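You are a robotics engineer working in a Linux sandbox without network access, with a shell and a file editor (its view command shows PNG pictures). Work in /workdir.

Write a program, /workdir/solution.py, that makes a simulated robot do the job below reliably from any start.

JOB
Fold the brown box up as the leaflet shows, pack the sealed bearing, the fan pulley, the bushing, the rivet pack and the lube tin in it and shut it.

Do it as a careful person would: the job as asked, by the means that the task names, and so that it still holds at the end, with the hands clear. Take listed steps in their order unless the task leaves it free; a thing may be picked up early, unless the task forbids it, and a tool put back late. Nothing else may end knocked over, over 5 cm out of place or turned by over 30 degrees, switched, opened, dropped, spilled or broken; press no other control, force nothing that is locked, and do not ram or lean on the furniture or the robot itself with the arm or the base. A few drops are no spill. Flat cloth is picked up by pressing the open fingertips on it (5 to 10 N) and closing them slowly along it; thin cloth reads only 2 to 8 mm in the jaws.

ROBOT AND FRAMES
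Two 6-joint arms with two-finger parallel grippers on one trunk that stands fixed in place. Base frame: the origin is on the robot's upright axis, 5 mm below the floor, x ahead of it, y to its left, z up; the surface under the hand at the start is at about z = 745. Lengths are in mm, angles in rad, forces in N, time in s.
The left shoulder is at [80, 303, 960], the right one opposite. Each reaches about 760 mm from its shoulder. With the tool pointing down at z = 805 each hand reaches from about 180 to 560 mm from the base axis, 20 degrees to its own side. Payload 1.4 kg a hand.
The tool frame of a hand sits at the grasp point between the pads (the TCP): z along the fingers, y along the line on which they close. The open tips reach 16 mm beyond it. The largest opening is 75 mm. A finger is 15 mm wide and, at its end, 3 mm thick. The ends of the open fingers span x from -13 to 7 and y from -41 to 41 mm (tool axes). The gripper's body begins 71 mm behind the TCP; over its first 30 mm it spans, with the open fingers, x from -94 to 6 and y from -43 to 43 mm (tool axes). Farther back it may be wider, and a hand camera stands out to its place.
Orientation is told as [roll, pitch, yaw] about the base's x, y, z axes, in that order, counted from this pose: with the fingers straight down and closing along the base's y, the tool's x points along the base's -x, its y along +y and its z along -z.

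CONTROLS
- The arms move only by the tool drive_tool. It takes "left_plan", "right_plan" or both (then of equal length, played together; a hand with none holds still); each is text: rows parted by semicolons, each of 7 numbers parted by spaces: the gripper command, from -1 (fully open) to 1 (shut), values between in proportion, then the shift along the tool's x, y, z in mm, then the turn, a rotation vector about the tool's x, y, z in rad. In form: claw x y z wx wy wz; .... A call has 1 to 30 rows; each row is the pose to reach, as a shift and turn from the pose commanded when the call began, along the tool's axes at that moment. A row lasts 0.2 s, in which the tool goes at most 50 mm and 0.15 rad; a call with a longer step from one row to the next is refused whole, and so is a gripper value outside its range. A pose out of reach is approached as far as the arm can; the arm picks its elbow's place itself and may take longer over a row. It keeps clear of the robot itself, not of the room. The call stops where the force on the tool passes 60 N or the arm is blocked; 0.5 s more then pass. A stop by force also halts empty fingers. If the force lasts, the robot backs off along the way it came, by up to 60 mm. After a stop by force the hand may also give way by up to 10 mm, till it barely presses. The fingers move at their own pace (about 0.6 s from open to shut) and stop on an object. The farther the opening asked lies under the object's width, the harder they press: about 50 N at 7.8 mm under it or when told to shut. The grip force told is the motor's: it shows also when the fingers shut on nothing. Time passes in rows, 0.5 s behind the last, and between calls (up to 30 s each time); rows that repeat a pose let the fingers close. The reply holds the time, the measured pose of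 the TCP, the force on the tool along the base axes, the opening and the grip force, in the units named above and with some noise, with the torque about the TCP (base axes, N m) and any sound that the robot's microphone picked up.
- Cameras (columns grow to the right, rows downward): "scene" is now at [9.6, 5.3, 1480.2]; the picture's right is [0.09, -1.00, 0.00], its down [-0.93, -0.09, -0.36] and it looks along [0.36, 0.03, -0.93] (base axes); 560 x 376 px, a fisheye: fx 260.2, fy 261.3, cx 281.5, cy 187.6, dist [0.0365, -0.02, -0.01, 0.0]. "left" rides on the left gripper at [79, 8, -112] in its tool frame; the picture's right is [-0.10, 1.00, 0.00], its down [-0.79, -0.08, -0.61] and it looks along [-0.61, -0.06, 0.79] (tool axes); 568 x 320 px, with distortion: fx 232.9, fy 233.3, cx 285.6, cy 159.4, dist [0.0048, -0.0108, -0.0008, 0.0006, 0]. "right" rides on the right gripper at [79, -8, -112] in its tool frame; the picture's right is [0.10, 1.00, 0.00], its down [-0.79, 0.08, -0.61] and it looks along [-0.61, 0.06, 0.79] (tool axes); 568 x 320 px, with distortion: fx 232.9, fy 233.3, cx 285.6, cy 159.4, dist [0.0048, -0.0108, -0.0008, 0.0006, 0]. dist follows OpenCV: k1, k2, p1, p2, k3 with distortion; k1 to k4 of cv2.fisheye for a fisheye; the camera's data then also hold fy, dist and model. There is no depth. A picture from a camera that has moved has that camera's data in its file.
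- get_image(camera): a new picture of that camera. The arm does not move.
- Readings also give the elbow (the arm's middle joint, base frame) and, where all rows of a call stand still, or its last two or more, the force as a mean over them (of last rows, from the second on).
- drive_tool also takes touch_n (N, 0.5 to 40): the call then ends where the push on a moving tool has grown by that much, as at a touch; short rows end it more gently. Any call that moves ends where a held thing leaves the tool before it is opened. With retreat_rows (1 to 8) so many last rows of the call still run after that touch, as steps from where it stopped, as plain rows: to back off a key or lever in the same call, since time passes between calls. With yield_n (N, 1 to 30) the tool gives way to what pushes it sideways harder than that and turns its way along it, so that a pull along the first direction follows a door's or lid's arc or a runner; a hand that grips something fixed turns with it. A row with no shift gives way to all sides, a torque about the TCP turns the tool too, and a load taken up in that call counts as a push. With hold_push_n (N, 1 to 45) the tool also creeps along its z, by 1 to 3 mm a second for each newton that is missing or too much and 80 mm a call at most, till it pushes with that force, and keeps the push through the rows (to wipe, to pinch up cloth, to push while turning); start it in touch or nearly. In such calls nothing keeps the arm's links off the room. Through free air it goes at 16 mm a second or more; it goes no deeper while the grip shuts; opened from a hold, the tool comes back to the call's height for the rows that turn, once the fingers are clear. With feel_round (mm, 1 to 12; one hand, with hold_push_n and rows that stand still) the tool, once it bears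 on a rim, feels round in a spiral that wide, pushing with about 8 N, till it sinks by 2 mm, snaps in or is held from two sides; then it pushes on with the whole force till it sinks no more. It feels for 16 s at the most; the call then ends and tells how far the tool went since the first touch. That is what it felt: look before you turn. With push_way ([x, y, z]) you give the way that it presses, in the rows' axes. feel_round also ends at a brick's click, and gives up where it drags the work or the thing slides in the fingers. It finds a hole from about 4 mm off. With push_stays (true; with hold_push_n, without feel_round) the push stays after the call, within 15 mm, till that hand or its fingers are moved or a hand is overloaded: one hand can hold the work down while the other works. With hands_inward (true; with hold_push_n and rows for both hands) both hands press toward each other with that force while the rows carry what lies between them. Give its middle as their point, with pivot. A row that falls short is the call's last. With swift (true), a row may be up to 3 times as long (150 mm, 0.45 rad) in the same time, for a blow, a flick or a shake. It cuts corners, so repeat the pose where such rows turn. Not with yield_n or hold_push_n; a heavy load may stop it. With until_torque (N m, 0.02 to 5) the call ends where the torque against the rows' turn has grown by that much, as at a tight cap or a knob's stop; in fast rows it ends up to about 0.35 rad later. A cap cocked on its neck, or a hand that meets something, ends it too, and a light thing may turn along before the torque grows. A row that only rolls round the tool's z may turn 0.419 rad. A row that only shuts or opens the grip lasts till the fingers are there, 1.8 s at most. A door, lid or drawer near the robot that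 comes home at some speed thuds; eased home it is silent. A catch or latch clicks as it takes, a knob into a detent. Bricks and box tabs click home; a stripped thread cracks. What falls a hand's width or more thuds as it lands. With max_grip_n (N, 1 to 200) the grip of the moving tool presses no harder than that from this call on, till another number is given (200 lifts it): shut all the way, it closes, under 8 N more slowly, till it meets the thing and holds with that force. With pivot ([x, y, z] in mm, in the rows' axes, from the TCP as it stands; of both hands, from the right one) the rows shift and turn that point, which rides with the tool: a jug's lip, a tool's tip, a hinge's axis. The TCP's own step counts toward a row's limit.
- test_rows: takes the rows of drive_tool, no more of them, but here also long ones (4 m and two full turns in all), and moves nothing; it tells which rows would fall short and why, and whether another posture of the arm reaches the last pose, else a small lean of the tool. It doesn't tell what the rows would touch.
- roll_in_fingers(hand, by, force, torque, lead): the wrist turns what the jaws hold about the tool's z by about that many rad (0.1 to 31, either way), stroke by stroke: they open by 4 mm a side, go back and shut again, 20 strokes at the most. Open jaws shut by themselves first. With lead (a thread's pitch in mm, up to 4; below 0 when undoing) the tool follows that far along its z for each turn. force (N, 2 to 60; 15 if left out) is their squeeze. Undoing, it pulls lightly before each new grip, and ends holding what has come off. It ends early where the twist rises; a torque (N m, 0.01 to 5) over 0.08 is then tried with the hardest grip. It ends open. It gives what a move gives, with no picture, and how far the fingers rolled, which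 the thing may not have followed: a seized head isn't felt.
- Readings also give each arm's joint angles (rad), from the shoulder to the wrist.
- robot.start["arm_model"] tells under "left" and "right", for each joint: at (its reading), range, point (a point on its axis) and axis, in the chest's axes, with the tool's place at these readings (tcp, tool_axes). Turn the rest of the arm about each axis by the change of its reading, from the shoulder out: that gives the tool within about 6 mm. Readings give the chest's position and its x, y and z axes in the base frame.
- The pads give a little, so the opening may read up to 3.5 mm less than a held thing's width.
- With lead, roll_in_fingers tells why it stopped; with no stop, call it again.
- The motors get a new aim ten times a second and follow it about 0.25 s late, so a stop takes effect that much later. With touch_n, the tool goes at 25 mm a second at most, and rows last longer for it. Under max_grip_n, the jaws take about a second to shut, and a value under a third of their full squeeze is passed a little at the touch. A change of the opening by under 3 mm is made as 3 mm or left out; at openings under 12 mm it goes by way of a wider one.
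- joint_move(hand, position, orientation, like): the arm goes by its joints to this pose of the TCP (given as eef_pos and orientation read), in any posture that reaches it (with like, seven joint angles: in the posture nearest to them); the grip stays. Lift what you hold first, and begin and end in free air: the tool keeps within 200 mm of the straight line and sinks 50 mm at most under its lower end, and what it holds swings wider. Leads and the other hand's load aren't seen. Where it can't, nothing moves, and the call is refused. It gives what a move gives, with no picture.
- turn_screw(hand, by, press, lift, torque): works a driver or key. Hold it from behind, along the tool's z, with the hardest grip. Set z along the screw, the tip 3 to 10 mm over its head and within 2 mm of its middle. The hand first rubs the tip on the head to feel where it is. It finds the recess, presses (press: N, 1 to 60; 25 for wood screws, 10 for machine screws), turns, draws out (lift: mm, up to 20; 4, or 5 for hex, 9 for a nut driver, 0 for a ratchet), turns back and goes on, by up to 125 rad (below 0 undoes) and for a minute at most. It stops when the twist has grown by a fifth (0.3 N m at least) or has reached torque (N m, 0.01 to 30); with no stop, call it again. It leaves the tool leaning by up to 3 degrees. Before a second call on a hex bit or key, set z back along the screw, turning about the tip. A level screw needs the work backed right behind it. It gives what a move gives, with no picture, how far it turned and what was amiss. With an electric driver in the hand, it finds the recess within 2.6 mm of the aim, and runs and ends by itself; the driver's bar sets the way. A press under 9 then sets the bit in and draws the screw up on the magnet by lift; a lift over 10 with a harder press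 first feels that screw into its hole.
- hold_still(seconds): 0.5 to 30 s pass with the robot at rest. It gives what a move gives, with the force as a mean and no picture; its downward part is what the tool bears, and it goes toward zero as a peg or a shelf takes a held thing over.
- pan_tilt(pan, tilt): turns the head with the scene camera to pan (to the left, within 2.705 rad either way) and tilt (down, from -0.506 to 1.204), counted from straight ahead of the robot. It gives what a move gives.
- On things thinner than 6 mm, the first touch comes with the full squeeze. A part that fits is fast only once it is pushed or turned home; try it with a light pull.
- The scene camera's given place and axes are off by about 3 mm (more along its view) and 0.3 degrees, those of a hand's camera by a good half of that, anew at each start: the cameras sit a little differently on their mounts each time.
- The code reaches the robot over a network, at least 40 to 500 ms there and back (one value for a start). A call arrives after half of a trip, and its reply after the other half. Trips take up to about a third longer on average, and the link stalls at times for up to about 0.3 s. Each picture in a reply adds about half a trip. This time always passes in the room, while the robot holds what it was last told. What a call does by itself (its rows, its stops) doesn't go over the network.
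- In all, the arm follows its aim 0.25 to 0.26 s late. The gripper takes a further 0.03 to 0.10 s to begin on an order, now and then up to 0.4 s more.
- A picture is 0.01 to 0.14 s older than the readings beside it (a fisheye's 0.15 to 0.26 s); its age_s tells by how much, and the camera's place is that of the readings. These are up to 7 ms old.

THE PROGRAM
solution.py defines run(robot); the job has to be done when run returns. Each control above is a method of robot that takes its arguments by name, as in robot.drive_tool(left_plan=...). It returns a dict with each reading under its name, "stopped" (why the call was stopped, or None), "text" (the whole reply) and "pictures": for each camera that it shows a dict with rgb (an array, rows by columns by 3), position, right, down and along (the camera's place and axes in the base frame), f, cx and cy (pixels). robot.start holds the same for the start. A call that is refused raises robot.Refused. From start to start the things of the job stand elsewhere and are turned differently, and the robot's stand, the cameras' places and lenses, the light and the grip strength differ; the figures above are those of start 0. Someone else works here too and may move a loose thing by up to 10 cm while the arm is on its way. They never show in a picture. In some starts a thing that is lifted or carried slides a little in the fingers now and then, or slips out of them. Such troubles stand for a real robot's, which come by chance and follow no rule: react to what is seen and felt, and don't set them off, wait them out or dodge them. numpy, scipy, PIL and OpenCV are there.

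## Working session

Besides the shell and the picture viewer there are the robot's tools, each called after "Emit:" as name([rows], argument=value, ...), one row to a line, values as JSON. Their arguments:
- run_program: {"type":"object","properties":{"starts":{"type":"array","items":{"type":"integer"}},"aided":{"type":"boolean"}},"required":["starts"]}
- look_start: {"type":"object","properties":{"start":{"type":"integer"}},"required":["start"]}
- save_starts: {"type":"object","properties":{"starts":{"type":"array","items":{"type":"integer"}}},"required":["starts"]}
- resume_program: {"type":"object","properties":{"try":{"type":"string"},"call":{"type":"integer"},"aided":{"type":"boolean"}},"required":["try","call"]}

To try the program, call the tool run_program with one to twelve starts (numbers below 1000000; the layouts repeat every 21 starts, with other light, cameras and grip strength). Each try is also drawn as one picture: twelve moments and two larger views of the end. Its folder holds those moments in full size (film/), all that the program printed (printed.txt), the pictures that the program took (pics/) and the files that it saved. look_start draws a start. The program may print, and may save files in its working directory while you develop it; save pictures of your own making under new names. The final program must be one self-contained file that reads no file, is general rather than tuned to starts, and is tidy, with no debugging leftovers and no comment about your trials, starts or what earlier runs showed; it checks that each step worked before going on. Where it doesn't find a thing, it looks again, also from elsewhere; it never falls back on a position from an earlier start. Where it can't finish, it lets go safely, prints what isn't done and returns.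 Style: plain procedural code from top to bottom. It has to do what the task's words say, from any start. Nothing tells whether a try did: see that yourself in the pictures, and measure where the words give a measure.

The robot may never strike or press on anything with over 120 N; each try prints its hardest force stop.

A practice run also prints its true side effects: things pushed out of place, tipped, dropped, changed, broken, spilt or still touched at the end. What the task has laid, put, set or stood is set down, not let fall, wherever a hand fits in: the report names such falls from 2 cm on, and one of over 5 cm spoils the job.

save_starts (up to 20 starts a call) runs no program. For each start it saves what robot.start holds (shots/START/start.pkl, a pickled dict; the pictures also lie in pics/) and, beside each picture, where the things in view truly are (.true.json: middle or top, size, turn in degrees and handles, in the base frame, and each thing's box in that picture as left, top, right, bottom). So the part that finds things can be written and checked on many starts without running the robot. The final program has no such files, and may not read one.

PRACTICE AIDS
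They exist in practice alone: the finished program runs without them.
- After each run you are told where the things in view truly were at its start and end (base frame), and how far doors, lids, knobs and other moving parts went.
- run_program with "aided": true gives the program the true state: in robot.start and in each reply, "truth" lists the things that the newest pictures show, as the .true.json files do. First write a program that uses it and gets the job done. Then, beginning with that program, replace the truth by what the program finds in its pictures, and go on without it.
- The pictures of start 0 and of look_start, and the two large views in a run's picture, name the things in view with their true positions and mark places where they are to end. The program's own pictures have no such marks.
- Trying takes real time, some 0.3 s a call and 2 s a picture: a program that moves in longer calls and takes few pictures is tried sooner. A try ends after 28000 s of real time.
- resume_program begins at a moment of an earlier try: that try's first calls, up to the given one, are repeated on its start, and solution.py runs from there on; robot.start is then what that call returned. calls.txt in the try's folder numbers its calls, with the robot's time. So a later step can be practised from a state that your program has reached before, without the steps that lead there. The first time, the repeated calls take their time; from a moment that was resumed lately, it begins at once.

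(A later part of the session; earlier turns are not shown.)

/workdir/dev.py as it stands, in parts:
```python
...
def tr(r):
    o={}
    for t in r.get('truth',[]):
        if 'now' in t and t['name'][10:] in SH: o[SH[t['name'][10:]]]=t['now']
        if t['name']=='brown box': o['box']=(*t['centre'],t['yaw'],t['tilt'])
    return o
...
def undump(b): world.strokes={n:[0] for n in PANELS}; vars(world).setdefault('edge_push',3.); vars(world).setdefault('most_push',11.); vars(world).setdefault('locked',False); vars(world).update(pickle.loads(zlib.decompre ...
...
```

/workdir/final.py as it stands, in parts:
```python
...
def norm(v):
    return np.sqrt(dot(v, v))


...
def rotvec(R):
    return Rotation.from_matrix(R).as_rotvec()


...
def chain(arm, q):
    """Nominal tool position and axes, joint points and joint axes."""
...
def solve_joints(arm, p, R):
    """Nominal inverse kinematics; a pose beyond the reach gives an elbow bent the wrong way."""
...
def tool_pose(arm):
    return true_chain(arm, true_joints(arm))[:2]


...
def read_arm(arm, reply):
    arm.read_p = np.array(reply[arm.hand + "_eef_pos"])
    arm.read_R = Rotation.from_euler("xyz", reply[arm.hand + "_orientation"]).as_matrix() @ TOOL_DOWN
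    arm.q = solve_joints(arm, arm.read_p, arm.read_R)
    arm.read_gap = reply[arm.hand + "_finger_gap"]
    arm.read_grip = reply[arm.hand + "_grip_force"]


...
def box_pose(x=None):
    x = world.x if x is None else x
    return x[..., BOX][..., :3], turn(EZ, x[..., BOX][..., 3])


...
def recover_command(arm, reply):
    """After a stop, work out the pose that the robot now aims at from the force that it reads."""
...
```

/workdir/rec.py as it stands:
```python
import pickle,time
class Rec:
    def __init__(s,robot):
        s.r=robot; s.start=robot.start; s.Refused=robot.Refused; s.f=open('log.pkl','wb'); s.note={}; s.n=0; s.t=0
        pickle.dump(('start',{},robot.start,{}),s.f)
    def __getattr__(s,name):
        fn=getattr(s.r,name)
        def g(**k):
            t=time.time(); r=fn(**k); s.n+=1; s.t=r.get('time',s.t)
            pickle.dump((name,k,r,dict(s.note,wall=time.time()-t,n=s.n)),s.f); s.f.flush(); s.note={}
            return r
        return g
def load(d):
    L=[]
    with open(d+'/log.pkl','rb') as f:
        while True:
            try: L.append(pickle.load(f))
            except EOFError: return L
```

```bash
cd /workdir && cat > t16.py <<'E'
"""fingertips vs the true box: t16.py RUN a:b"""
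import sys,glob,rec
from dev import *
d=sorted(glob.glob(f'runs/{sys.argv[1]}*'))[-1]; L=rec.load(d)
I=lambda v:','.join('%.0f'%x for x in v)
for rng in sys.argv[2:]:
  a,b=[int(v) for v in rng.split(':')]
  for n,k,r,note in L[1:]:
    i=note['n']
    if i>b: break
    if 'world' in note and i>a-15: undump(note['world'])
    if i<a: continue
    for arm in getattr(world,'arms',[]):
        if arm.hand+'_plan' in k:
            read_arm(arm,r); recover_command(arm,r)
            rows=k[arm.hand+'_plan'].split(';')
            if len(rows)==1: continue
            p,R=tool_pose(arm); c,Rb=box_pose(); t=[Rb.T@(p+R@vec(1+6*np.sign(-R[2,0]),s*arm.read_gap/2,16)-c) for s in(-1,1)]
            T=tr(r)
            print(i,arm.hand[0],len(rows),*['%.1f,%.0f,%.1f'%tuple(v) for v in t],'gap',arm.read_gap,arm.read_grip,'F',I(Rb.T@r[arm.hand+'_contact_force']),'box',(Rb.T@(T['box'][:3]-c))[:2].round(1) if 'box' in T else '',T.get('Rs'),T.get('Ls'))
E
OMP_NUM_THREADS=1 python t16.py 093_start48 358:385 462:475 565:581
```

```text
359 r 8 156.1,-10,6.1 81.9,-6,10.0 gap 74.4 0.1 F -2,1,1 box [-4.2  1.7] 2.4 76.3
360 r 9 159.9,-8,-5.9 85.3,-4,-3.5 gap 74.7 0.4 F 1,1,30 box [-4.2  1.7] 2.4 76.3
363 r 5 150.2,-6,-4.7 88.5,-3,-2.8 gap 61.8 11.6 F -1,1,32 box [-1.1  1. ] 2.6 76.3
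364 r 5 151.6,-7,-3.9 92.1,-4,-2.8 gap 59.6 1.0 F -1,-0,32 box [-6.2  2.6] 2.9 76.3
366 r 5 148.6,-5,-2.9 95.1,-2,-2.3 gap 53.6 11.7 F -1,-0,32 box [-3.2  1.8] 3.0 76.3
367 r 5 147.9,-5,-3.7 97.3,-3,-3.3 gap 50.7 1.5 F -2,-0,31 box [-8.3  3.4] 3.4 76.3
370 r 5 144.3,-4,-2.6 98.5,-3,-3.1 gap 45.9 10.7 F -2,0,32 box [-6.3  3.6] 3.4 76.3
371 r 5 145.0,-5,-2.7 99.1,-3,-3.2 gap 45.9 15.9 F -1,1,31 box [-6.3  3.6] 3.4 76.3
381 r 25 124.7,-5,19.8 90.4,-3,-1.2 gap 40.3 0.0 F 4,1,25 box [-13.3   3. ] 2.4 76.2
382 r 8 155.1,-8,28.6 82.7,-5,8.7 gap 75.1 0.0 F -3,-1,1 box [-23.4   4.1] 2.4 76.2
383 r 4 152.3,-8,74.1 79.7,-4,55.1 gap 75.1 0.1 F -1,1,-2 box [-23.4   4.1] 2.4 76.2
462 r 9 143.6,-32,-5.2 69.8,-28,-2.3 gap 74.0 0.1 F -3,1,31 box [-17.9   4.7] 2.5 76.5
466 r 5 136.6,-34,-4.5 72.0,-29,-2.6 gap 64.8 6.5 F -1,0,33 box [-14.9   4.9] 2.6 76.5
467 r 5 136.5,-33,-4.1 72.3,-28,-2.3 gap 64.4 15.4 F -1,1,34 box [-14.9   4.9] 2.6 76.5
471 r 24 118.4,-31,24.7 76.1,-27,-0.9 gap 49.6 12.3 F 4,1,26 box [-21.    6.6] 38.4 76.3
472 r 7 144.3,-34,30.6 72.1,-28,10.4 gap 75.1 0.1 F -4,-1,1 box [-28.1  10.2] 14.0 76.3
473 r 4 141.2,-35,73.4 68.7,-30,54.6 gap 75.1 0.1 F 0,0,-2 box [-28.1  10.2] 14.0 76.3
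566 r 9 155.5,-35,6.1 80.6,-31,10.3 gap 75.1 0.0 F -0,1,1 box [-4.6  1.2] 11.4 76.9
567 r 9 160.9,-34,-5.5 85.9,-30,-3.1 gap 75.1 0.2 F -3,-2,31 box [-4.6  1.2] 11.4 76.8
568 r 4 160.0,-35,-2.4 85.1,-31,0.2 gap 75.1 0.0 F -1,-1,-1 box [-5.6  1.1] 11.4 76.8
569 r 10 152.2,-35,6.2 77.2,-31,9.4 gap 75.1 0.0 F 1,-1,1 box [-5.6  1.1] 11.4 76.8
570 r 9 155.1,-31,-6.7 80.5,-27,-3.3 gap 74.7 0.0 F -7,1,30 box [-5.6  1.1] 11.4 76.8
574 r 5 148.9,-31,-6.1 83.9,-28,-3.5 gap 65.1 5.6 F 1,2,30 box [-2.5  0.3] 11.5 76.8
575 r 5 149.8,-31,-4.7 85.1,-29,-2.4 gap 64.8 15.2 F -1,0,31 box [-2.5  0.3] 11.5 76.8
577 r 24 128.3,-29,23.1 87.3,-26,-1.2 gap 47.7 7.0 F 4,1,24 box [-10.6   1.9] 48.3 76.4
578 r 7 155.3,-38,26.9 83.4,-34,6.9 gap 74.7 0.1 F -3,-2,1 box [-15.6   2.6] 20.5 76.4
579 r 4 153.6,-33,75.5 81.4,-30,56.4 gap 74.7 0.0 F -0,-1,-1 box [-15.6   2.6] 20.5 76.4
```

```bash
cd /workdir && cat > t17.py <<'E'
import rec,sys,glob
from dev import *
for d in sys.argv[1:]:
  L=rec.load(glob.glob('runs/'+d+'*')[0]); r0=None
  for n,k,r,note in L[1:]:
    if 'world' in note: w=note['world']
    if n=='drive_tool' and r['stopped'] and 'blocked' in r['stopped']:
        undump(w); print(d,note['n'],r['stopped'][:40])
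        arm=[a for a in world.arms if a.hand in r['stopped']][0]
        read_arm(arm,r0); recover_command(arm,r0); c0=arm.command; q0=arm.q; pp=arm.read_p
        p0,R0=chain(arm,c0)[:2]; read_arm(arm,r)
        print('q',q0.round(2).tolist(),'->',arm.q.round(2).tolist(),'lead',(c0-q0).round(3).tolist(), r0[arm.hand+'_contact_force'], 'moved',arm.read_p-pp)
        rows=k[arm.hand+'_plan'].split(';'); N=int(re.search(r'row (\d+)',r['stopped'])[1])
        for row in rows[max(N-5,0):N+1]:
            row=np.array(row.split(),float); p=p0+R0@row[1:4]
            c=solve_joints(arm,p,R0@rot(row[4:]))
            print('  ',(c-arm.q).round(3).tolist(), norm(p-arm.read_p).round(), norm(rotvec(arm.read_R.T@R0@rot(row[4:]))).round(3))
    if 'left_eef_pos' in r: r0=r
E
OMP_NUM_THREADS=1 python t17.py 093_start48 093_start61; sed -n "/^## 130 /,/^## 236 /p" runs/093_start61/log.txt | grep -v "^see\|^carry\|^miss\|^width\| put \| at tip"
```

```text
093_start48 1211 stopped in row 5 (left hand): the arm wa
q [0.67, 0.89, 1.41, 0.39, 1.54, 0.24] -> [0.7, 0.89, 1.4, 0.39, 1.56, 0.27] lead [0.024, -0.002, -0.016, -0.099, -0.057, 0.018] [-1.4, 6.0, 1.3] moved [ -9.  -12.2   0. ]
   [-0.0, -0.004, -0.012, -0.103, -0.067, 0.028] 35.0 0.139
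   [0.025, -0.003, -0.016, -0.102, -0.065, 0.031] 42.0 0.143
   [0.032, -0.001, -0.021, -0.101, -0.065, 0.036] 45.0 0.145
   [0.038, 0.002, -0.025, -0.1, -0.065, 0.041] 48.0 0.148
   [0.044, 0.004, -0.03, -0.099, -0.065, 0.046] 51.0 0.15
093_start61 210 stopped in row 10 (right hand): the arm 
q [0.4, 0.96, 1.3, 0.85, 1.46, -0.89] -> [0.58, 0.67, 1.97, 0.05, 1.85, -0.83] lead [-0.001, 0.167, 0.076, -0.142, 0.011, -0.008] [-0.8, -0.3, 33.3] moved [-17.9   8.5   5.4]
   [-0.04, 0.195, -0.031, 0.397, -0.296, 0.085] 155.0 0.631
   [-0.015, 0.166, 0.039, 0.307, -0.25, 0.094] 157.0 0.565
   [0.01, 0.147, 0.104, 0.213, -0.2, 0.05] 157.0 0.499
   [0.01, 0.147, 0.104, 0.213, -0.2, 0.05] 157.0 0.499
   [0.01, 0.147, 0.104, 0.213, -0.2, 0.05] 157.0 0.499
## 130 fold the right side t280
slide [410. -120. -13.]
park lube tin l [447. 171.5 747.5 0. 0.3] [550. 350. 747.5 1.6 0.3]
choose slide the box r [0.0,0.0,1.0,0.2] 0.99
L155 0.93 @412,-123,-14
plan fold the right side r [25.0,-1.0,0.2] [] 0.59
tilt -3.4-3.4..[58.2]-4.0-4.0 15.8
 pinch -2,19 e6 [58. 43.7 11.1 -15.1] want 43 tip 96,-32,6 F 6,0,24 Rs=34 box=(400,-122,748,-15,0)
L169 0.95 Rs9 @399,-116,-15
tilt -3.1-3.1..[58.0]-4.0-4.0 16.7
 pinch 1,20 e9 [58. 43.2 16.6 -5.1] want 53 tip 88,-29,7 F 6,0,26 Rs=46 box=(380,-110,748,-16,0)
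L180 0.94 Rs26(19) @384,-107,-16
## 184 fold the right side t398
plan fold the right side r [0.0,-1.0,0.2] [] 0.91
 pinch 2,24 p9 [64.6 56.1 7.8 -3.9] want 75 tip 83,-7,3 F 5,0,27 Rs=64
L195 0.94 Rs37(30)
 pinch 0,29 p9 [67.2 50.6 9.8 -3.5] want 98 tip 76,-7,4 F 4,0,24 Rs=83
L203 0.94 Rs49(41)
CUT stopped in row 10 (right hand): the arm was blocked (hand on something outside); the commanded pose is now the measured one
TROUBLE a move was cut short: stopped in row 10 (right hand): the arm was blocked (hand on something outside); the commanded pose is now the measured one
L219 0.94 Rs62 Lbe-5 Lw-3(0) @375,-103,-17
## 219 fold the right side t468
plan fold the right side r [0.0,-1.0,0.0] [] 0.98
L222 0.95 Rs62(59)
 pinch 1,45 p9 [46.7 27.6 4.5 -4.1] want 142 tip 61,-3,5 F 1,0,33 Rbe=-9 Rfe=-9 Rs=139 box=(373,-105,748,-17,0)
L232 0.93 Rs84
## 236 fold the left front ear t513
```

```bash
cd /workdir && cat src/g_look.py
```

```text
# ---------------------------------------------------------------- looking

CLOSE_VIEW = 480                # the distance up to which a hand camera tells the parts apart


def hand_axes(closing, pitch=0.0, down=-EZ):
    """Tool axes with the jaws along a direction and the body leaning toward the camera's side."""
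    z = blend(down, -cross(closing, down), pitch)
    return np.stack([cross(closing, z), closing + 0 * z, z], -1)


def everything_but(arm, *parts):
    return fixed_blocks() + card_blocks() + part_blocks(*parts) + [table_block()] + arm_blocks(other(arm))


def viewpoints(arm, targets, low, high, room, reach=np.inf):
    """Postures in free air near some points, with the share of these that the hand camera sees."""
    random = np.random.default_rng(1)
    count = 1500
    p = random.choice(targets, count) + random.uniform([-90, -90, low], [90, 90, high], (count, 3))
    R = rot(random.uniform(-0.6, 0.6, (count, 3)) * [1, 1, 0]) \
        @ hand_axes(blend(EY, -EX, random.uniform(-2.2, 2.2, count)), np.full(count, 0.25))
    q = true_joints_for(arm, p, R)
    good = np.nonzero(joint_margin(arm, q) > 0.15)[0]
    good = good[clearance(arm, q[good], 75.0, everything_but(arm)) > room]
    local = ((targets - p[good, None]) @ R[good] - arm.camera[0]) @ arm.camera[1]
    seen = (sample(arm.blind, lens(arm.optics, local), 1) == 0) & (local[..., 2] > 0.5 * norm(local))
    return q[good], (seen & (norm(local) < reach)).mean(1)


def calibrate(arm, count=8):
    """Find an arm's errors from views of the flat blank in postures as unlike as can be."""
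    rim = (np.abs(EDGE_POINTS[:, 0]) > 130) | (np.abs(EDGE_POINTS[:, 1] - 80) > 270)
    targets = card_points(world.x, EDGE_POINTS[rim][::4], EDGE_PANEL[rim][::4])
    views, visited = [], []
    while len(views) < count:
        if len(visited) > 2 * count:
            raise Failed("the %s camera does not show the blank" % arm.hand)
        q, seen = viewpoints(arm, targets, 50, 170, 35 if len(views) > 1 else 75)
        if not len(q):
            break
        novelty = np.min([norm((q - before) * [2, 2, 1.5, 1, 1, 0.6]) for before in visited] or [1], 0)
        visited.append(q[np.argmax(novelty * np.minimum(seen, 0.4 if len(views) > 1 else 1))])
        travel_joints(arm, visited[-1], 75.0)
        view = take_view(arm)
        if fit_view(view):
            views.append(view)
    rest(arm)
    return views


def calibrate_arms():
    before = world.spread.copy()
    scene = take_view()
    fit_view(scene)
    taken = [calibrate(arm) for arm in world.arms]
    world.spread = before
    fit_view(scene)
    for views in filter(None, taken):
        fit_fingertips(views)
        log("cal", [round(fit_view(view), 2) for view in views])  # DEV


# ---------------------------------------------------------------- following the box

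def slab_points():
    """Points round both faces of each panel: place, step to the next point, panel number."""
    found = []
    for item, face in product(PANELS.values(), (-1.2, 1.2)):
        for a, b in zip(item.outline, np.roll(item.outline, -1, 0)):
            count = int(norm(b - a) / 16) + 1
            found += [np.r_[a + k / count * (b - a) + face * EZ, (b - a) / count, item.index] for k in range(count)]
    found = np.array(found)
    return found[:, :3], found[:, 3:6], found[:, 6].astype(int)


SLAB_POINTS, SLAB_STEPS, SLAB_PANEL = slab_points()


def add_evidence(view):
    """Give a view its votes for and against card, and its brightness gradient."""
    held = [block(tool_point(arm, PAD), arm.load.size / 2) for arm in world.arms if arm.load]
    usable = view.hidden + covered(view, part_blocks() + held) == 0
    votes, light = card_votes(view.warmth), cv2.GaussianBlur(np.log(view.colour.sum(-1) + 40), (0, 0), 0.7)
    view.zoom, view.pose = 1 if view.arm else 2, camera_pose(view, world.x)
    view.votes = cv2.resize(np.where(view.over_table, votes, np.minimum(votes, 0)) * usable, None,
                            fx=view.zoom, fy=view.zoom)
    view.gradient = np.dstack(np.gradient(light)[::-1]) * usable[..., None]
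    return view


def silhouette(view, points):
    """The pixels of a view's votes that the card covers."""
    local = (points - view.pose[0]) @ view.pose[1]
    ahead = local[:, 2] > 0.1 * norm(local)
    pixels = np.int32(16 * (view.zoom * (lens(view.picture, local[ahead]) + 0.5) - 0.5))
    mask = np.zeros(view.votes.shape, np.uint8)
    for corners in filter(len, np.split(pixels, np.nonzero(np.diff(SLAB_PANEL[ahead]))[0] + 1)):
        cv2.fillConvexPoly(mask, cv2.convexHull(corners), 1, shift=4)
    return mask


def support(views, states, names=()):
    """How well the views bear out each state, by the card's silhouette and by these panels' free edges."""
    points, scores = card_points(states, SLAB_POINTS, SLAB_PANEL), np.zeros(len(states))
    for view, k in product(views, range(len(states))):
        mask = silhouette(view, points[k])
        scores[k] += cv2.mean(view.votes, mask)[0] * cv2.countNonZero(mask)
    for item in (PANELS[name] for name in names):
        free = (SLAB_PANEL == item.index) & ((SLAB_POINTS + SLAB_STEPS / 2 - item.hinge) @ item.outward > 1)
        ends = card_points(states, (SLAB_POINTS + SLAB_STEPS)[free], SLAB_PANEL[free])
        for view in views:
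            a, b = project(view, points[:, free], view.pose), project(view, ends, view.pose)
            slope = dot(sample(view.gradient, np.linspace(a, b, 5)[1:]), unit(b - a)[..., ::-1] * [1, -1])
            strength = np.minimum(np.abs(slope) / 0.08, 1).mean(0) - 0.15 * (slope != 0).mean(0)
            scores += 2 * dot(strength, np.minimum(norm(b - a), 30))
    return scores


def fit_box(views):
    """Find the box's place and its doubtful angles; returns how well its outline then fits."""
    doubts, expected = world.doubts, world.x.copy()
    for name in ("front wall", "inner wall", "back wall"):
        if 5 * DEG < angle_of(name) < 75 * DEG:
            doubts.setdefault(name, 4 * DEG)                # these go on sinking under their load
    creases, spreads = [crease(name) for name in doubts], vec(*doubts.values())
    steps = np.eye(len(world.x))[POSE + creases] \
        * np.r_[1, 1, 0.4 * DEG, np.full(len(creases), DEG)][:, None]

    def improve(changes):
        states = world.x + np.vstack([0 * world.x, changes])
        surprise = np.log1p(((states - expected)[:, creases] / spreads) ** 2).sum(1)
        best = np.argmax(support(views, states, doubts) - 50 * surprise - 3 * norm((states - expected)[:, BOX]))
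        world.x = states[best]
        return best > 0

    def descend(moves, sizes):
        for size in sizes:
            while improve(size * np.vstack([moves, -moves])):
                pass

    if any(at_rest(arm) for arm in world.arms):             # else one hand keeps the box in its place
        descend(steps[:3], (12, 4, 1.5))
    for step, index, spread in zip(steps[3:], creases, spreads):
        changes = np.arange(-12 * spread, 12 * spread, 2.5 * DEG)
        improve(np.outer(changes[np.abs(world.x[index] + changes - 55 * DEG) < 65 * DEG] / DEG, step))
    descend(np.vstack([steps, np.diff(steps[3:], axis=0)]), (4, 1.5, 0.6))
    found, world.x[POSE] = world.x[POSE], expected[POSE]
    move_box(found)
    world.doubts, agreeing, count = {}, 0, 1
    for view in views:
        mask = silhouette(view, card_points(world.x, SLAB_POINTS, SLAB_PANEL))
        votes = (view.votes * (2.0 * mask - 1))[cv2.morphologyEx(mask, cv2.MORPH_GRADIENT, np.ones((13, 13))) > 0]
        agreeing, count = agreeing + votes.sum(), count + np.abs(votes).sum()
    return agreeing / count


def doubt_all():
    fixed = FRONT + FRONT_EARS + WALLS[:2] if world.locked else []
    world.doubts = {name: 7 * DEG for name in list(PANELS)[1:] if name not in fixed}


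def look(arm=None):
    """Bring the box's state up to date, with the head and one hand or with all three cameras."""
    views = [add_evidence(take_view(camera)) for camera in [None] + ([arm] if arm else world.arms)]
    quality = fit_box(views)
    if quality < 0.7:
        log("POOR %.2f" % quality)  # DEV
        doubt_all()
        quality = fit_box(views)
    compare(quality)  # DEV
    if quality < 0.5:
        raise Failed("the box does not look as it should")
    return views


def loose_parts():
    return [name for name in PARTS if name not in world.packed]


def view_past(arm, swings):
    """The head's view with a resting arm swung aside by the first of these angles that there is room for."""
    postures = REST_JOINTS + np.outer(swings, np.eye(6)[0])
    for q in postures[clearance(arm, postures, 75.0, everything_but(arm)) > 30][:1]:
        travel_joints(arm, q)
    view = take_view()
    rest(arm)
    return view


def view_of(arm, spots):
    """A hand's view of as many of these spots on its side as it can take in."""
    near = spots[norm(spots - arm.shoulder) < np.minimum(norm(spots - other(arm).shoulder) + 50, 780)]
    q, seen = viewpoints(arm, near, 130, 260, 40, CLOSE_VIEW) if len(near) else ([], [])
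    if len(q):
        travel_joints(arm, q[seen.argmax()], 75.0)
    view = take_view(arm)
    rest(arm)
    return view


def search_parts():
    """Look for the missing parts with the head, then with the hands where it does not see the table."""
    missing, matches = [name for name in PARTS if name not in world.parts], []
    spots = level_grid(vec(450, 0, table_height()), vec(360, 800), 40).reshape(-1, 3)
    spots = unseen = spots[(off_table(spots) < 1) & (distance(spots, card_blocks()) > 10)]
    for count, arm in enumerate([None] + 6 * world.arms if missing else []):
        view = view_of(arm, unseen) if count > 2 else view_past(arm, (-1.2, -0.8, -0.4)) if arm else take_view()
        matches += scan_table(view, missing)
        if len(best_set(matches)) == len(missing):
            break
        unseen = unseen[(sample(view.hidden + covered(view, card_blocks()), project(view, unseen), 1) > 0)
                        | (norm(unseen - view.position) > (CLOSE_VIEW if view.arm else np.inf))]
        unseen = spots if count == 4 else unseen
    note_parts(best_set(matches))
    if len(world.parts) < len(PARTS):
        raise Failed("not found: " + ", ".join(name for name in PARTS if name not in world.parts))


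def survey():
    """Find the blank, the table, the leaflet, the arms' errors and the parts."""
    for arm in world.arms:
        take_control(arm)
    for arm in world.arms:
        rest(arm)
    for pan in (-0.1, 0.5, -0.7):
        call("pan_tilt", pan=pan, tilt=1.08)
        views = [view_past(arm, [0.9]) for arm in world.arms]
        if find_blank(*room_map(views)):
            break
    else:
        raise Failed("not found: the flat box")
    find_furniture(*room_map(views))
    lid_side = np.sign(np.cos(world.x[POSE][2]))
    world.front_arm = world.arms[int(lid_side > 0)]
    world.work_pose = vec(435, -120 * lid_side, (90 - 93 * lid_side) * DEG)
    calibrate_arms()
    find_furniture(*room_map(views))
    search_parts()
```

```bash
cd /workdir && cat src/h_carry.py
```

```text
# ---------------------------------------------------------------- carrying parts

PAD = vec(-4, 0, 7)             # the middle of what the pads hold of a low part
GRASP_PITCHES = vec(-33, -22, -10, 5, 15, 25, 34, 42) * DEG
HEADINGS = np.arange(0, 360, 15) * DEG
FREE_INSIDE = vec(-83, -64), vec(83, 82)        # what the lid's wings and flap leave free of the box
CORNER_SPOTS = vec((-44, 52), (44, 52), (-44, -34), (44, -34))


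def fingertip(y=0.0, pitch=1.0):
    """The lowest point of a finger whose pad is at this y, in the tool frame."""
    return vec(1 + 6 * np.clip(pitch / 0.1, -1, 1), y, 16)


def base_of(part):
    return part.centre - part.size[2] / 2 * EZ


def grasp_point(option, gap, lift=0.0):
    """The fingertips are just over the ground on either side of a part whose base is at the option's place."""
    *base, heading, pitch = option
    R = hand_axes(blend(EX, EY, heading), pitch)
    return place(base + (1 + lift + R[2] @ (PAD - fingertip(0, pitch))) * EZ, R, PAD, gap)


def grasp_task(spots, pitch, gap):
    """Reaching down to one of these (base, heading, cost) spots."""
    costs = {(*base, heading, pitch): cost + abs(pitch - 0.3) / 2 for base, heading, cost in spots}
    return list(costs), lambda *option: [grasp_point(option, gap, lift) for lift in (65, 0)], \
        lambda *option: costs[option]


def pick_spots(part):
    headings = part.yaw + vec(90, 270) * DEG if part.size[0] > part.size[1] else HEADINGS
    return [(base_of(part), heading, 0) for heading in headings]


def pick_gap(part):
    return min(part.size[1] + (12 if in_box(part.centre) else 26), 75.0)


def in_box(point):
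    origin, R = box_pose()
    return (np.abs((point - origin) @ R)[:2] < (100, 90)).all()


def low_route(arm, part, corners):
    """A carried part's path by these points, no higher than it has to be, and the height of that."""
    knots = np.array([true_joints_for(arm, *point[:2]) for point in corners])
    blocks, lifts = everything_but(arm, part.name), vec(20, 42, 68, 100, 150, 200, 260)
    if joint_margin(arm, knots).min() < 0.04 or any(clearance(arm, knots[1:-1], part.size[1], BODY_BLOCKS) < 6):
        return np.inf, None
    p, R = true_chain(arm, joint_line(knots, 0.05))[:2]
    points = p * [1, 1, 0] + (corners[-1][0][2] + lifts[:, None, None]) * EZ
    q = true_joints_for(arm, points, R)
    underside = (points + R @ PAD - 9 * EZ)[..., None, :] + (part.size[0] / 2 + 4) * blend(EX, EY, HEADINGS[::2])
    blocked = (clearance(arm, q, part.size[1], blocks) < 4) | (distance(underside, blocks).min(-1) < 13)
    levels = (blocked * np.arange(1, len(lifts) + 1)[:, None]).max(0)
    levels = np.maximum.reduce([np.pad(levels, 1)[k:k + len(p)] for k in range(3)])
    levels = np.minimum(np.maximum.accumulate(levels), np.maximum.accumulate(levels[::-1])[::-1])
    if levels.max() == len(lifts) or joint_margin(arm, q[levels, range(len(p))]).min() < 0:
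        return np.inf, None
    path = [(*pose, *corners[-1][2:]) for pose in zip(points[levels, range(len(p))], R)]
    return lifts[levels.max()], [shifted(corners[0], (path[0][0] - corners[0][0]) * EZ)] + path


def carrying_route(arm, part, pick, put):
    """The straight route, or one that passes between the raised lid and the robot if that is lower."""
    start, goal = grasp_point(pick, 0.0), grasp_point(put, 0.0)
    best, near_side = low_route(arm, part, [start, goal]), world.front_arm.side
    for lane, x, heading in product(([80], [160], [240, 70], [300, 50]), (165, 185), HEADINGS[::2]):
        if best[0] <= 100 or not world.tray_ready:
            break
        corners = [grasp_point((*box_point(near_side * x, y, 40), heading, 0.0), 0.0) for y in lane]
        if all(clearance(arm, true_joints_for(arm, *point[:2]), part.size[1], card_blocks()) > 8 for point in corners):
            best = min(best, low_route(arm, part, [start, *corners, goal]), key=lambda route: route[0])
    return best


def plan_transfer(part, spots):
    """The best arm, pick option and put option for taking a part to one of these spots, or None."""
    plans, blocks = [], part_blocks(part.name) + card_blocks(flat_panels())
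    for wall in world.walls:                    # the hands keep within the table's ends, unless a part lies there
        wall[6] += min(distance(part.centre, [wall]) - 130, 0)
    for pitch in GRASP_PITCHES if spots else ():
        for first, arm, pick in ranked(*grasp_task(pick_spots(part), pitch, pick_gap(part)), blocks=blocks):
            for second, _, put in ranked(*grasp_task(spots, pitch, part.size[1] + 2), [arm], blocks):
                plans.append((min(first, second) + 0.2 * (first + second), arm, pick, put))
    best, best_value = None, -np.inf
    for rating, arm, pick, put in sorted(plans, key=lambda plan: -plan[0]):
        if rating > best_value:
            height, path = carrying_route(arm, part, pick, put)
            if rating - max(height - 70, 0) / 200 > best_value:
                best, best_value = (arm, pick, put, path), rating - max(height - 70, 0) / 200
    return best


def outline_of(part, yaw):
    """Level steps from a part's middle to its rim."""
    rim = blend(EX, EY, np.arange(8) * np.pi / 4)
    return (rim.round() if part.size[0] > part.size[1] else rim) * part.size / 2 @ turn(EZ, -yaw)


def rim_distance(part, heading):
    if part.size[0] == part.size[1]:
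        return part.size[0] / 2
    return 0.5 / (np.abs(blend(EX, EY, heading - part.yaw)) / part.size).max()


def room_inside(points):
    """How far a part's outline keeps within the free space of the box."""
    origin, R = box_pose()
    local = ((points - origin) @ R)[..., :2]
    return np.minimum(local - FREE_INSIDE[0], FREE_INSIDE[1] - local).min((-1, -2))


def spots_in_box(part):
    """The bushing belongs in the middle and the other parts round it."""
    homes = CORNER_SPOTS.mean(0, keepdims=True) if part.name == "bushing" else CORNER_SPOTS
    others, spots = part_blocks(part.name), []
    for home, offset in product(homes, vec(*product((-6, 0, 6), repeat=2))):
        base = box_point(*(home + offset), CARD / 2)
        outlines = base + 5 * EZ + outline_of(part, HEADINGS + np.pi / 2)
        rooms = np.minimum(room_inside(outlines), distance(outlines, others).min(-1) - 3)
        spots += [(base, heading, norm(offset) / 60 + max(5 - room, 0) / 20)
                  for heading, room in zip(HEADINGS, rooms) if room > 0]
    return spots


def nearest_arm(part):
    return min(world.arms, key=lambda arm: norm(part.centre - arm.shoulder))


def awkwardness(arm, points):
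    """How far these points are from the distance at which an arm works best."""
    return np.abs(norm((points - arm.shoulder)[..., :2]) - 425)


def spots_on_table(part, cost_of, avoid=()):
    """The best free places on the table that the arm nearest to a part gets to."""
    bases = level_grid(vec(450, 0, table_height()), vec(330, 750), 25).reshape(-1, 3)
    awkward = awkwardness(nearest_arm(part), bases)
    cards = [block(point * [1, 1, 0] + table_height() * EZ, (0, 0, 0))
             for point in card_points(world.x, SLAB_POINTS[::4], SLAB_PANEL[::4])]
    room = distance(bases, cards + card_blocks() + part_blocks(part.name) + fixed_blocks() + list(avoid))
    costs = cost_of(bases) + np.maximum(100 - room, 0) / 100 + np.maximum(awkward - 80, 0) / 200
    costs[(room < 55) | (awkward > 200) | (off_table(bases) > -60) | (distance(bases, world.walls) < 90)] = np.inf
    spots = []
    while len(spots) < 400 and np.isfinite(costs.min()):
        spots += [(bases[costs.argmin()], heading, costs.min()) for heading in HEADINGS[::2]]
        costs[norm(bases - spots[-1][0]) < 40] = np.inf
    return [(base, heading, cost - spots[0][2]) for base, heading, cost in spots]


def look_for(arm, part, reach):
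    """Find a part anew in a hand's view; returns None if it is not within reach of its place."""
    found = find_part(take_view(arm), part.name, base_of(part), reach,
                      CARD_COLOUR if in_box(part.centre) else TABLE_COLOUR, places_but(part.name))
    log("see", part.name, "%.2f" % found.score, (found.centre - part.centre)[:2], found.size[1].round(), part_error(found))  # DEV
    return found if found.score > (0.33 if reach < 30 else 0.42) else None


def confirm(arm, part, if_unseen=None):
    """The part as a hand above it sees it, provided that it still lies about where it was."""
    found = look_for(arm, part, 25) or look_for(arm, part, 130) or if_unseen
    if not found:
        world.mistakes.append(world.parts.pop(part.name))
        raise Failed("the %s is not where it was seen" % part.name)
    found.yaw = part.yaw + wrap(2 * (found.yaw - part.yaw)) / 2 * (part.size[0] > part.size[1])
    world.parts[part.name] = found
    if norm(found.centre - part.centre) > 15 or abs(found.yaw - part.yaw) > 20 * DEG:
        raise Failed("the %s has moved" % part.name)
    return found


def touch_down(arm, option, gap, press):
    p, R, _, force = grasp_point(option, gap)
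    move(arm, grasp_point(option, gap, 5), step=9, free=not arm.load)
    move(arm, (p, R, gap, force - np.r_[press * EZ, 0, 0, 0]), step=2, hold=1)


def pick_up(arm, part, pick):
    """Set the fingertips down round a part, centre them by a last look and shut them; returns the opening."""
    gap = pick_gap(part)
    travel(arm, grasp_point(pick, gap, 65))
    yaw, part = part.yaw, confirm(arm, part)
    posture = pick[3] + part.yaw - yaw, pick[4]
    move(arm, grasp_point((*base_of(part), *posture), gap, 30), step=10)
    touch_down(arm, (*base_of(part), *posture), gap, 4)
    show(arm, "at", fingertip(0, pick[4]))  # DEV
    seen = SimpleNamespace(**vars(part))
    seen.centre = part.centre + (tool_point(arm, fingertip(0, pick[4])) - base_of(part)) * EZ
    miss = ((look_for(arm, seen, 20) or seen).centre - tool_point(arm, PAD)) * [1, 1, 0]
    log("miss", miss)  # DEV
    if norm(miss) > 6:
        move(arm, shifted(arm.aim, 5 * EZ))
        touch_down(arm, (*base_of(part) + miss, *posture), gap, 4)
    width = min(grip(arm, 0.0, 12 if part.name == "rivet pack" else 30) for _ in range(2))
    log("width", width)  # DEV
    if abs(width + 1 - PARTS[part.name][0][1]) > 10:
        raise Failed("the jaws did not get the %s" % part.name)
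    arm.load = world.parts.pop(part.name)
    arm.load.yaw -= posture[0]
    return width


def follow_box(arm, put):
    """Look whether the box has shifted under a hand that has come with a part, and adjust its place for it."""
    (origin, R), yaw = box_pose(), world.x[POSE][2]
    spot = (put[:3] - origin) @ R
    look(arm)
    put = *box_point(*spot), put[3] + world.x[POSE][2] - yaw, put[4]
    move(arm, grasp_point(put, 0.0, 26), step=10)
    return put


def transfer(part, arm, pick, put, path):
    """Pick a part up and set it down as planned."""
    log("carry", max(p[0][2] for p in path) - table_height())  # DEV
    width = pick_up(arm, part, pick)
    move(arm, shifted(arm.aim, 18 * EZ), *path, step=30)
    if arm.read_gap > 0.7 * width:
        put = follow_box(arm, put) if in_box(vec(*put[:3])) else put
        touch_down(arm, put, 0.0, 3)
    show(arm, "put", fingertip(0, pick[4]))  # DEV
    if arm.read_gap < 0.7 * width:
        raise Failed("the %s slipped from the jaws" % part.name)
    part, arm.load = arm.load, None
    part.centre, part.yaw = np.r_[tool_point(arm, PAD)[:2], put[2] + part.size[2] / 2], part.yaw + put[3]
    world.parts[part.name] = part
    grip(arm, min(arm.read_gap + 9, 75), 20)
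    move(arm, shifted(arm.aim, 25 * EZ), shifted(arm.aim, 55 * EZ), shifted(arm.aim, 70 * EZ, 75.0), step=10, hold=1)
    world.parts[part.name] = look_for(arm, part, 20) or part
    rest(arm)


def hook_point(part, arm, option, share, press):
    """The shut fingertips stand behind a part that they have drawn by this share of the option's length."""
    length, heading, tilt, roll = option
    R = hand_axes(unit(cross(EZ, part.centre - arm.shoulder)), tilt) @ turn(EZ, roll)
    behind = rim_distance(part, heading) + 12 + 8 * np.cos(tilt)
    return place(base_of(part) + (share * length - behind) * blend(EX, EY, heading) + 5 * EZ, R,
                 vec(0, 0, 16) - np.sign(R[2]) * [6, 3, 0], 0.0, -press * EZ)


def plan_drag(part):
    """The arm and the option for drawing a part to a handier distance, or None."""
    arm, obstacles = nearest_arm(part), card_blocks() + part_blocks(part.name) + fixed_blocks()

    def keys(*option):
        return [shifted(hook_point(part, arm, option, 0, 0), 55 * EZ)] \
            + [hook_point(part, arm, option, share, 3) for share in (0, 1)]

    def cost(length, heading, tilt, roll):
        gain = awkwardness(arm, part.centre) - awkwardness(arm, part.centre + length * blend(EX, EY, heading))
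        return (120 - gain) / 200 + abs(tilt) / 2 + abs(roll) / 8

    options = []
    for length, heading in product((45, 80, 120), HEADINGS):
        way = base_of(part) + np.linspace(15, length - 10, 5)[:, None] * blend(EX, EY, heading)
        if cost(length, heading, 0, 0) < 0.5 and distance(way, obstacles).min() > part.size[0] / 2 + 10 \
                and off_table(way[-1]) < -50 and not in_box(part.centre):
            options += product([length], [heading], vec(-20, 10, 30, 42, 50, 57, 64, 70) * DEG,
                               vec(-100, -75, -45, 0, 45, 75, 100) * DEG)
    found = options and ranked(options, keys, cost, [arm], part_blocks(part.name))
    return found[0][1:] if found else None


def drag(part, arm, option):
    """Hook a part that the jaws cannot take, and draw it along as planned."""
    travel(arm, shifted(hook_point(part, arm, option, 0, 0), 55 * EZ))
    part = confirm(arm, part, part)
    above, down, end, eased = (hook_point(part, arm, option, *stage) for stage in ((0, 0), (0, 6), (1, 4), (0.9, 0)))
    move(arm, above, down, step=7, hold=1, max_grip_n=20)
    show(arm, "hook", arm.aim[3][3:])  # DEV
    move(arm, end, eased, shifted(eased, 55 * EZ), step=7)
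    part.centre = part.centre + (option[0] - 12) * blend(EX, EY, option[1])
    rest(arm)


def make_room(needed):
    """Put the loose parts that lie in these blocks aside; returns whether that could be done."""
    x = world.x.copy()
    x[POSE], x[CREASES] = world.work_pose, 0
    work_place = [block(point, (0, 0, 0)) for point in card_points(x, SLAB_POINTS[::4], SLAB_PANEL[::4])] + needed
    for name in loose_parts():
        part = world.parts[name]
        if distance(base_of(part) + 5 * EZ, needed) < part.size[0] / 2:
            plan = plan_transfer(part, spots_on_table(
                part, lambda bases: np.maximum(130 - distance(bases, work_place), 0) / 100
                + norm(bases - part.centre) / 600, needed))
            if not plan:
                world.unmovable.add(name)
                return False
            log("park", name, plan[0].hand[0], vec(*plan[1]), vec(*plan[2]))  # DEV
            transfer(part, *plan)
    return True


def take_stock():
    """With both arms at rest, see how the box and the parts stand."""
    def sort_out():
        world.packed |= {part.name for part in world.parts.values()
                         if room_inside(part.centre + outline_of(part, part.yaw)) > -8 and world.tray_ready}

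    sort_out()
    note_parts(best_set(scan_table(look()[0], loose_parts())))
    search_parts()
    sort_out()


def plan_packing(part):
    """How to put a part in the box, or else to bring it nearer to that: an action and its plan, which may be None."""
    arm, handy = world.front_arm, box_point(190 * world.front_arm.side, 60, 0)
    limit = min(awkwardness(arm, part.centre) - 20, 110)
    plan = plan_transfer(part, spots_in_box(part)) or plan_transfer(part, spots_on_table(
        part, lambda bases: np.where(awkwardness(arm, bases) < max(limit, 50), norm(bases - handy) / 400, np.inf),
        [block(part.centre, (0, 0, 0), pad=10)]))
    return (transfer, plan) if plan else (drag, plan_drag(part))
```

```bash
cd /workdir && cat > t18.py <<'E'
import rec,sys,glob
for d in sorted(glob.glob('runs/089*')+glob.glob('runs/093*')):
  L=rec.load(d); o=[]
  for n,k,r,note in L[1:]:
    if n=='drive_tool' and k.get('max_grip_n')==25:
        for h in('left','right'):
            if h+'_plan' in k and float(k[h+'_plan'].split(';')[-1].split()[0])>0.99: o.append('%.1f/%.0f'%(r[h+'_finger_gap'],r[h+'_grip_force']))
  print(d[5:],*o)
E
python t18.py; df -h /workdir | tail -1; du -sh runs
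```

```text
089_start56
089_start57 2.4/28 2.2/26 0.8/0 2.2/26 2.4/26
089_start58 2.7/19 2.1/54 2.1/60 2.1/55 0.0/36 2.4/38 5.4/0 2.4/37 2.4/23 2.4/36 2.4/25
089_start59
089_start61 2.3/39 2.1/55 2.3/42
089_start62 2.2/43 2.2/47 2.2/53 2.2/53 2.2/44 2.2/50 2.2/49 2.4/26 2.2/53
093_start42 2.4/26 2.4/26 2.4/28 2.4/26 2.4/25 9.1/29
093_start48 2.2/50 2.2/33 2.2/46 2.2/40 2.2/28 2.2/54 2.2/54
093_start56 0.0/0 0.0/14 2.4/25
093_start59 2.1/57 2.1/57 2.3/24 2.1/57 2.5/25 2.3/48 2.3/37 2.1/49 2.3/24 2.3/37 2.5/25 9.0/34 2.3/57
093_start61 2.3/55 2.3/54 2.1/54 2.3/45 2.3/28 2.1/55 2.1/56 2.1/56
/dev/vda        252G   17G   65G  21% /
15G	runs
```

```bash
cd /workdir && grep -h "want 142" runs/0[7-9]*/log.txt | python -c "
import sys,re
o=[]
for l in sys.stdin:
    m=re.search(r'\[(.*?)\]',l); v=m[1].split(); a=re.findall(r'[LR]s=(\d+)',l)
    if a: o.append((max(map(int,a)),float(v[2]),float(v[1])))
print(' '.join('%d:%.0f/%.0f'%x for x in sorted(o)))"; grep -h "want 160" runs/0[7-9]*/log.txt | python -c "
import sys,re
o=[]
for l in sys.stdin:
    m=re.search(r'\[(.*?)\]',l); v=m[1].split(); a=re.findall(r'[LR]w=(\d+)',l)
    if a: o.append((max(map(int,a)),float(v[2]),float(v[1])))
print(' '.join('%d:%.0f/%.0f'%x for x in sorted(o)))"; grep -h "want 100" runs/0[7-9]*/log.txt | python -c "
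import sys,re
o=[]
for l in sys.stdin:
    m=re.search(r'\[(.*?)\]',l); v=m[1].split(); a=re.findall(r'Fl=(\d+)',l)
    if a: o.append((max(map(int,a)),float(v[2]),float(v[1])))
print(' '.join('%d:%.0f/%.0f'%x for x in sorted(o)))"
```

```text
118:0/26 126:0/25 130:0/26 131:0/23 131:0/26 136:2/26 137:3/27 138:6/25 139:4/26 139:4/28 139:5/23 139:6/23 140:7/24 141:7/27 142:8/24 143:3/22 143:9/25 144:6/27
156:0/15 156:1/14 157:0/17 159:0/14 159:0/14 159:0/17 159:0/13 159:0/14 159:0/16 160:0/14 160:0/16 162:0/15 162:0/16 162:0/17
82:7/46 82:7/50 94:4/46 96:0/47 96:1/43 97:0/44 98:0/45
```

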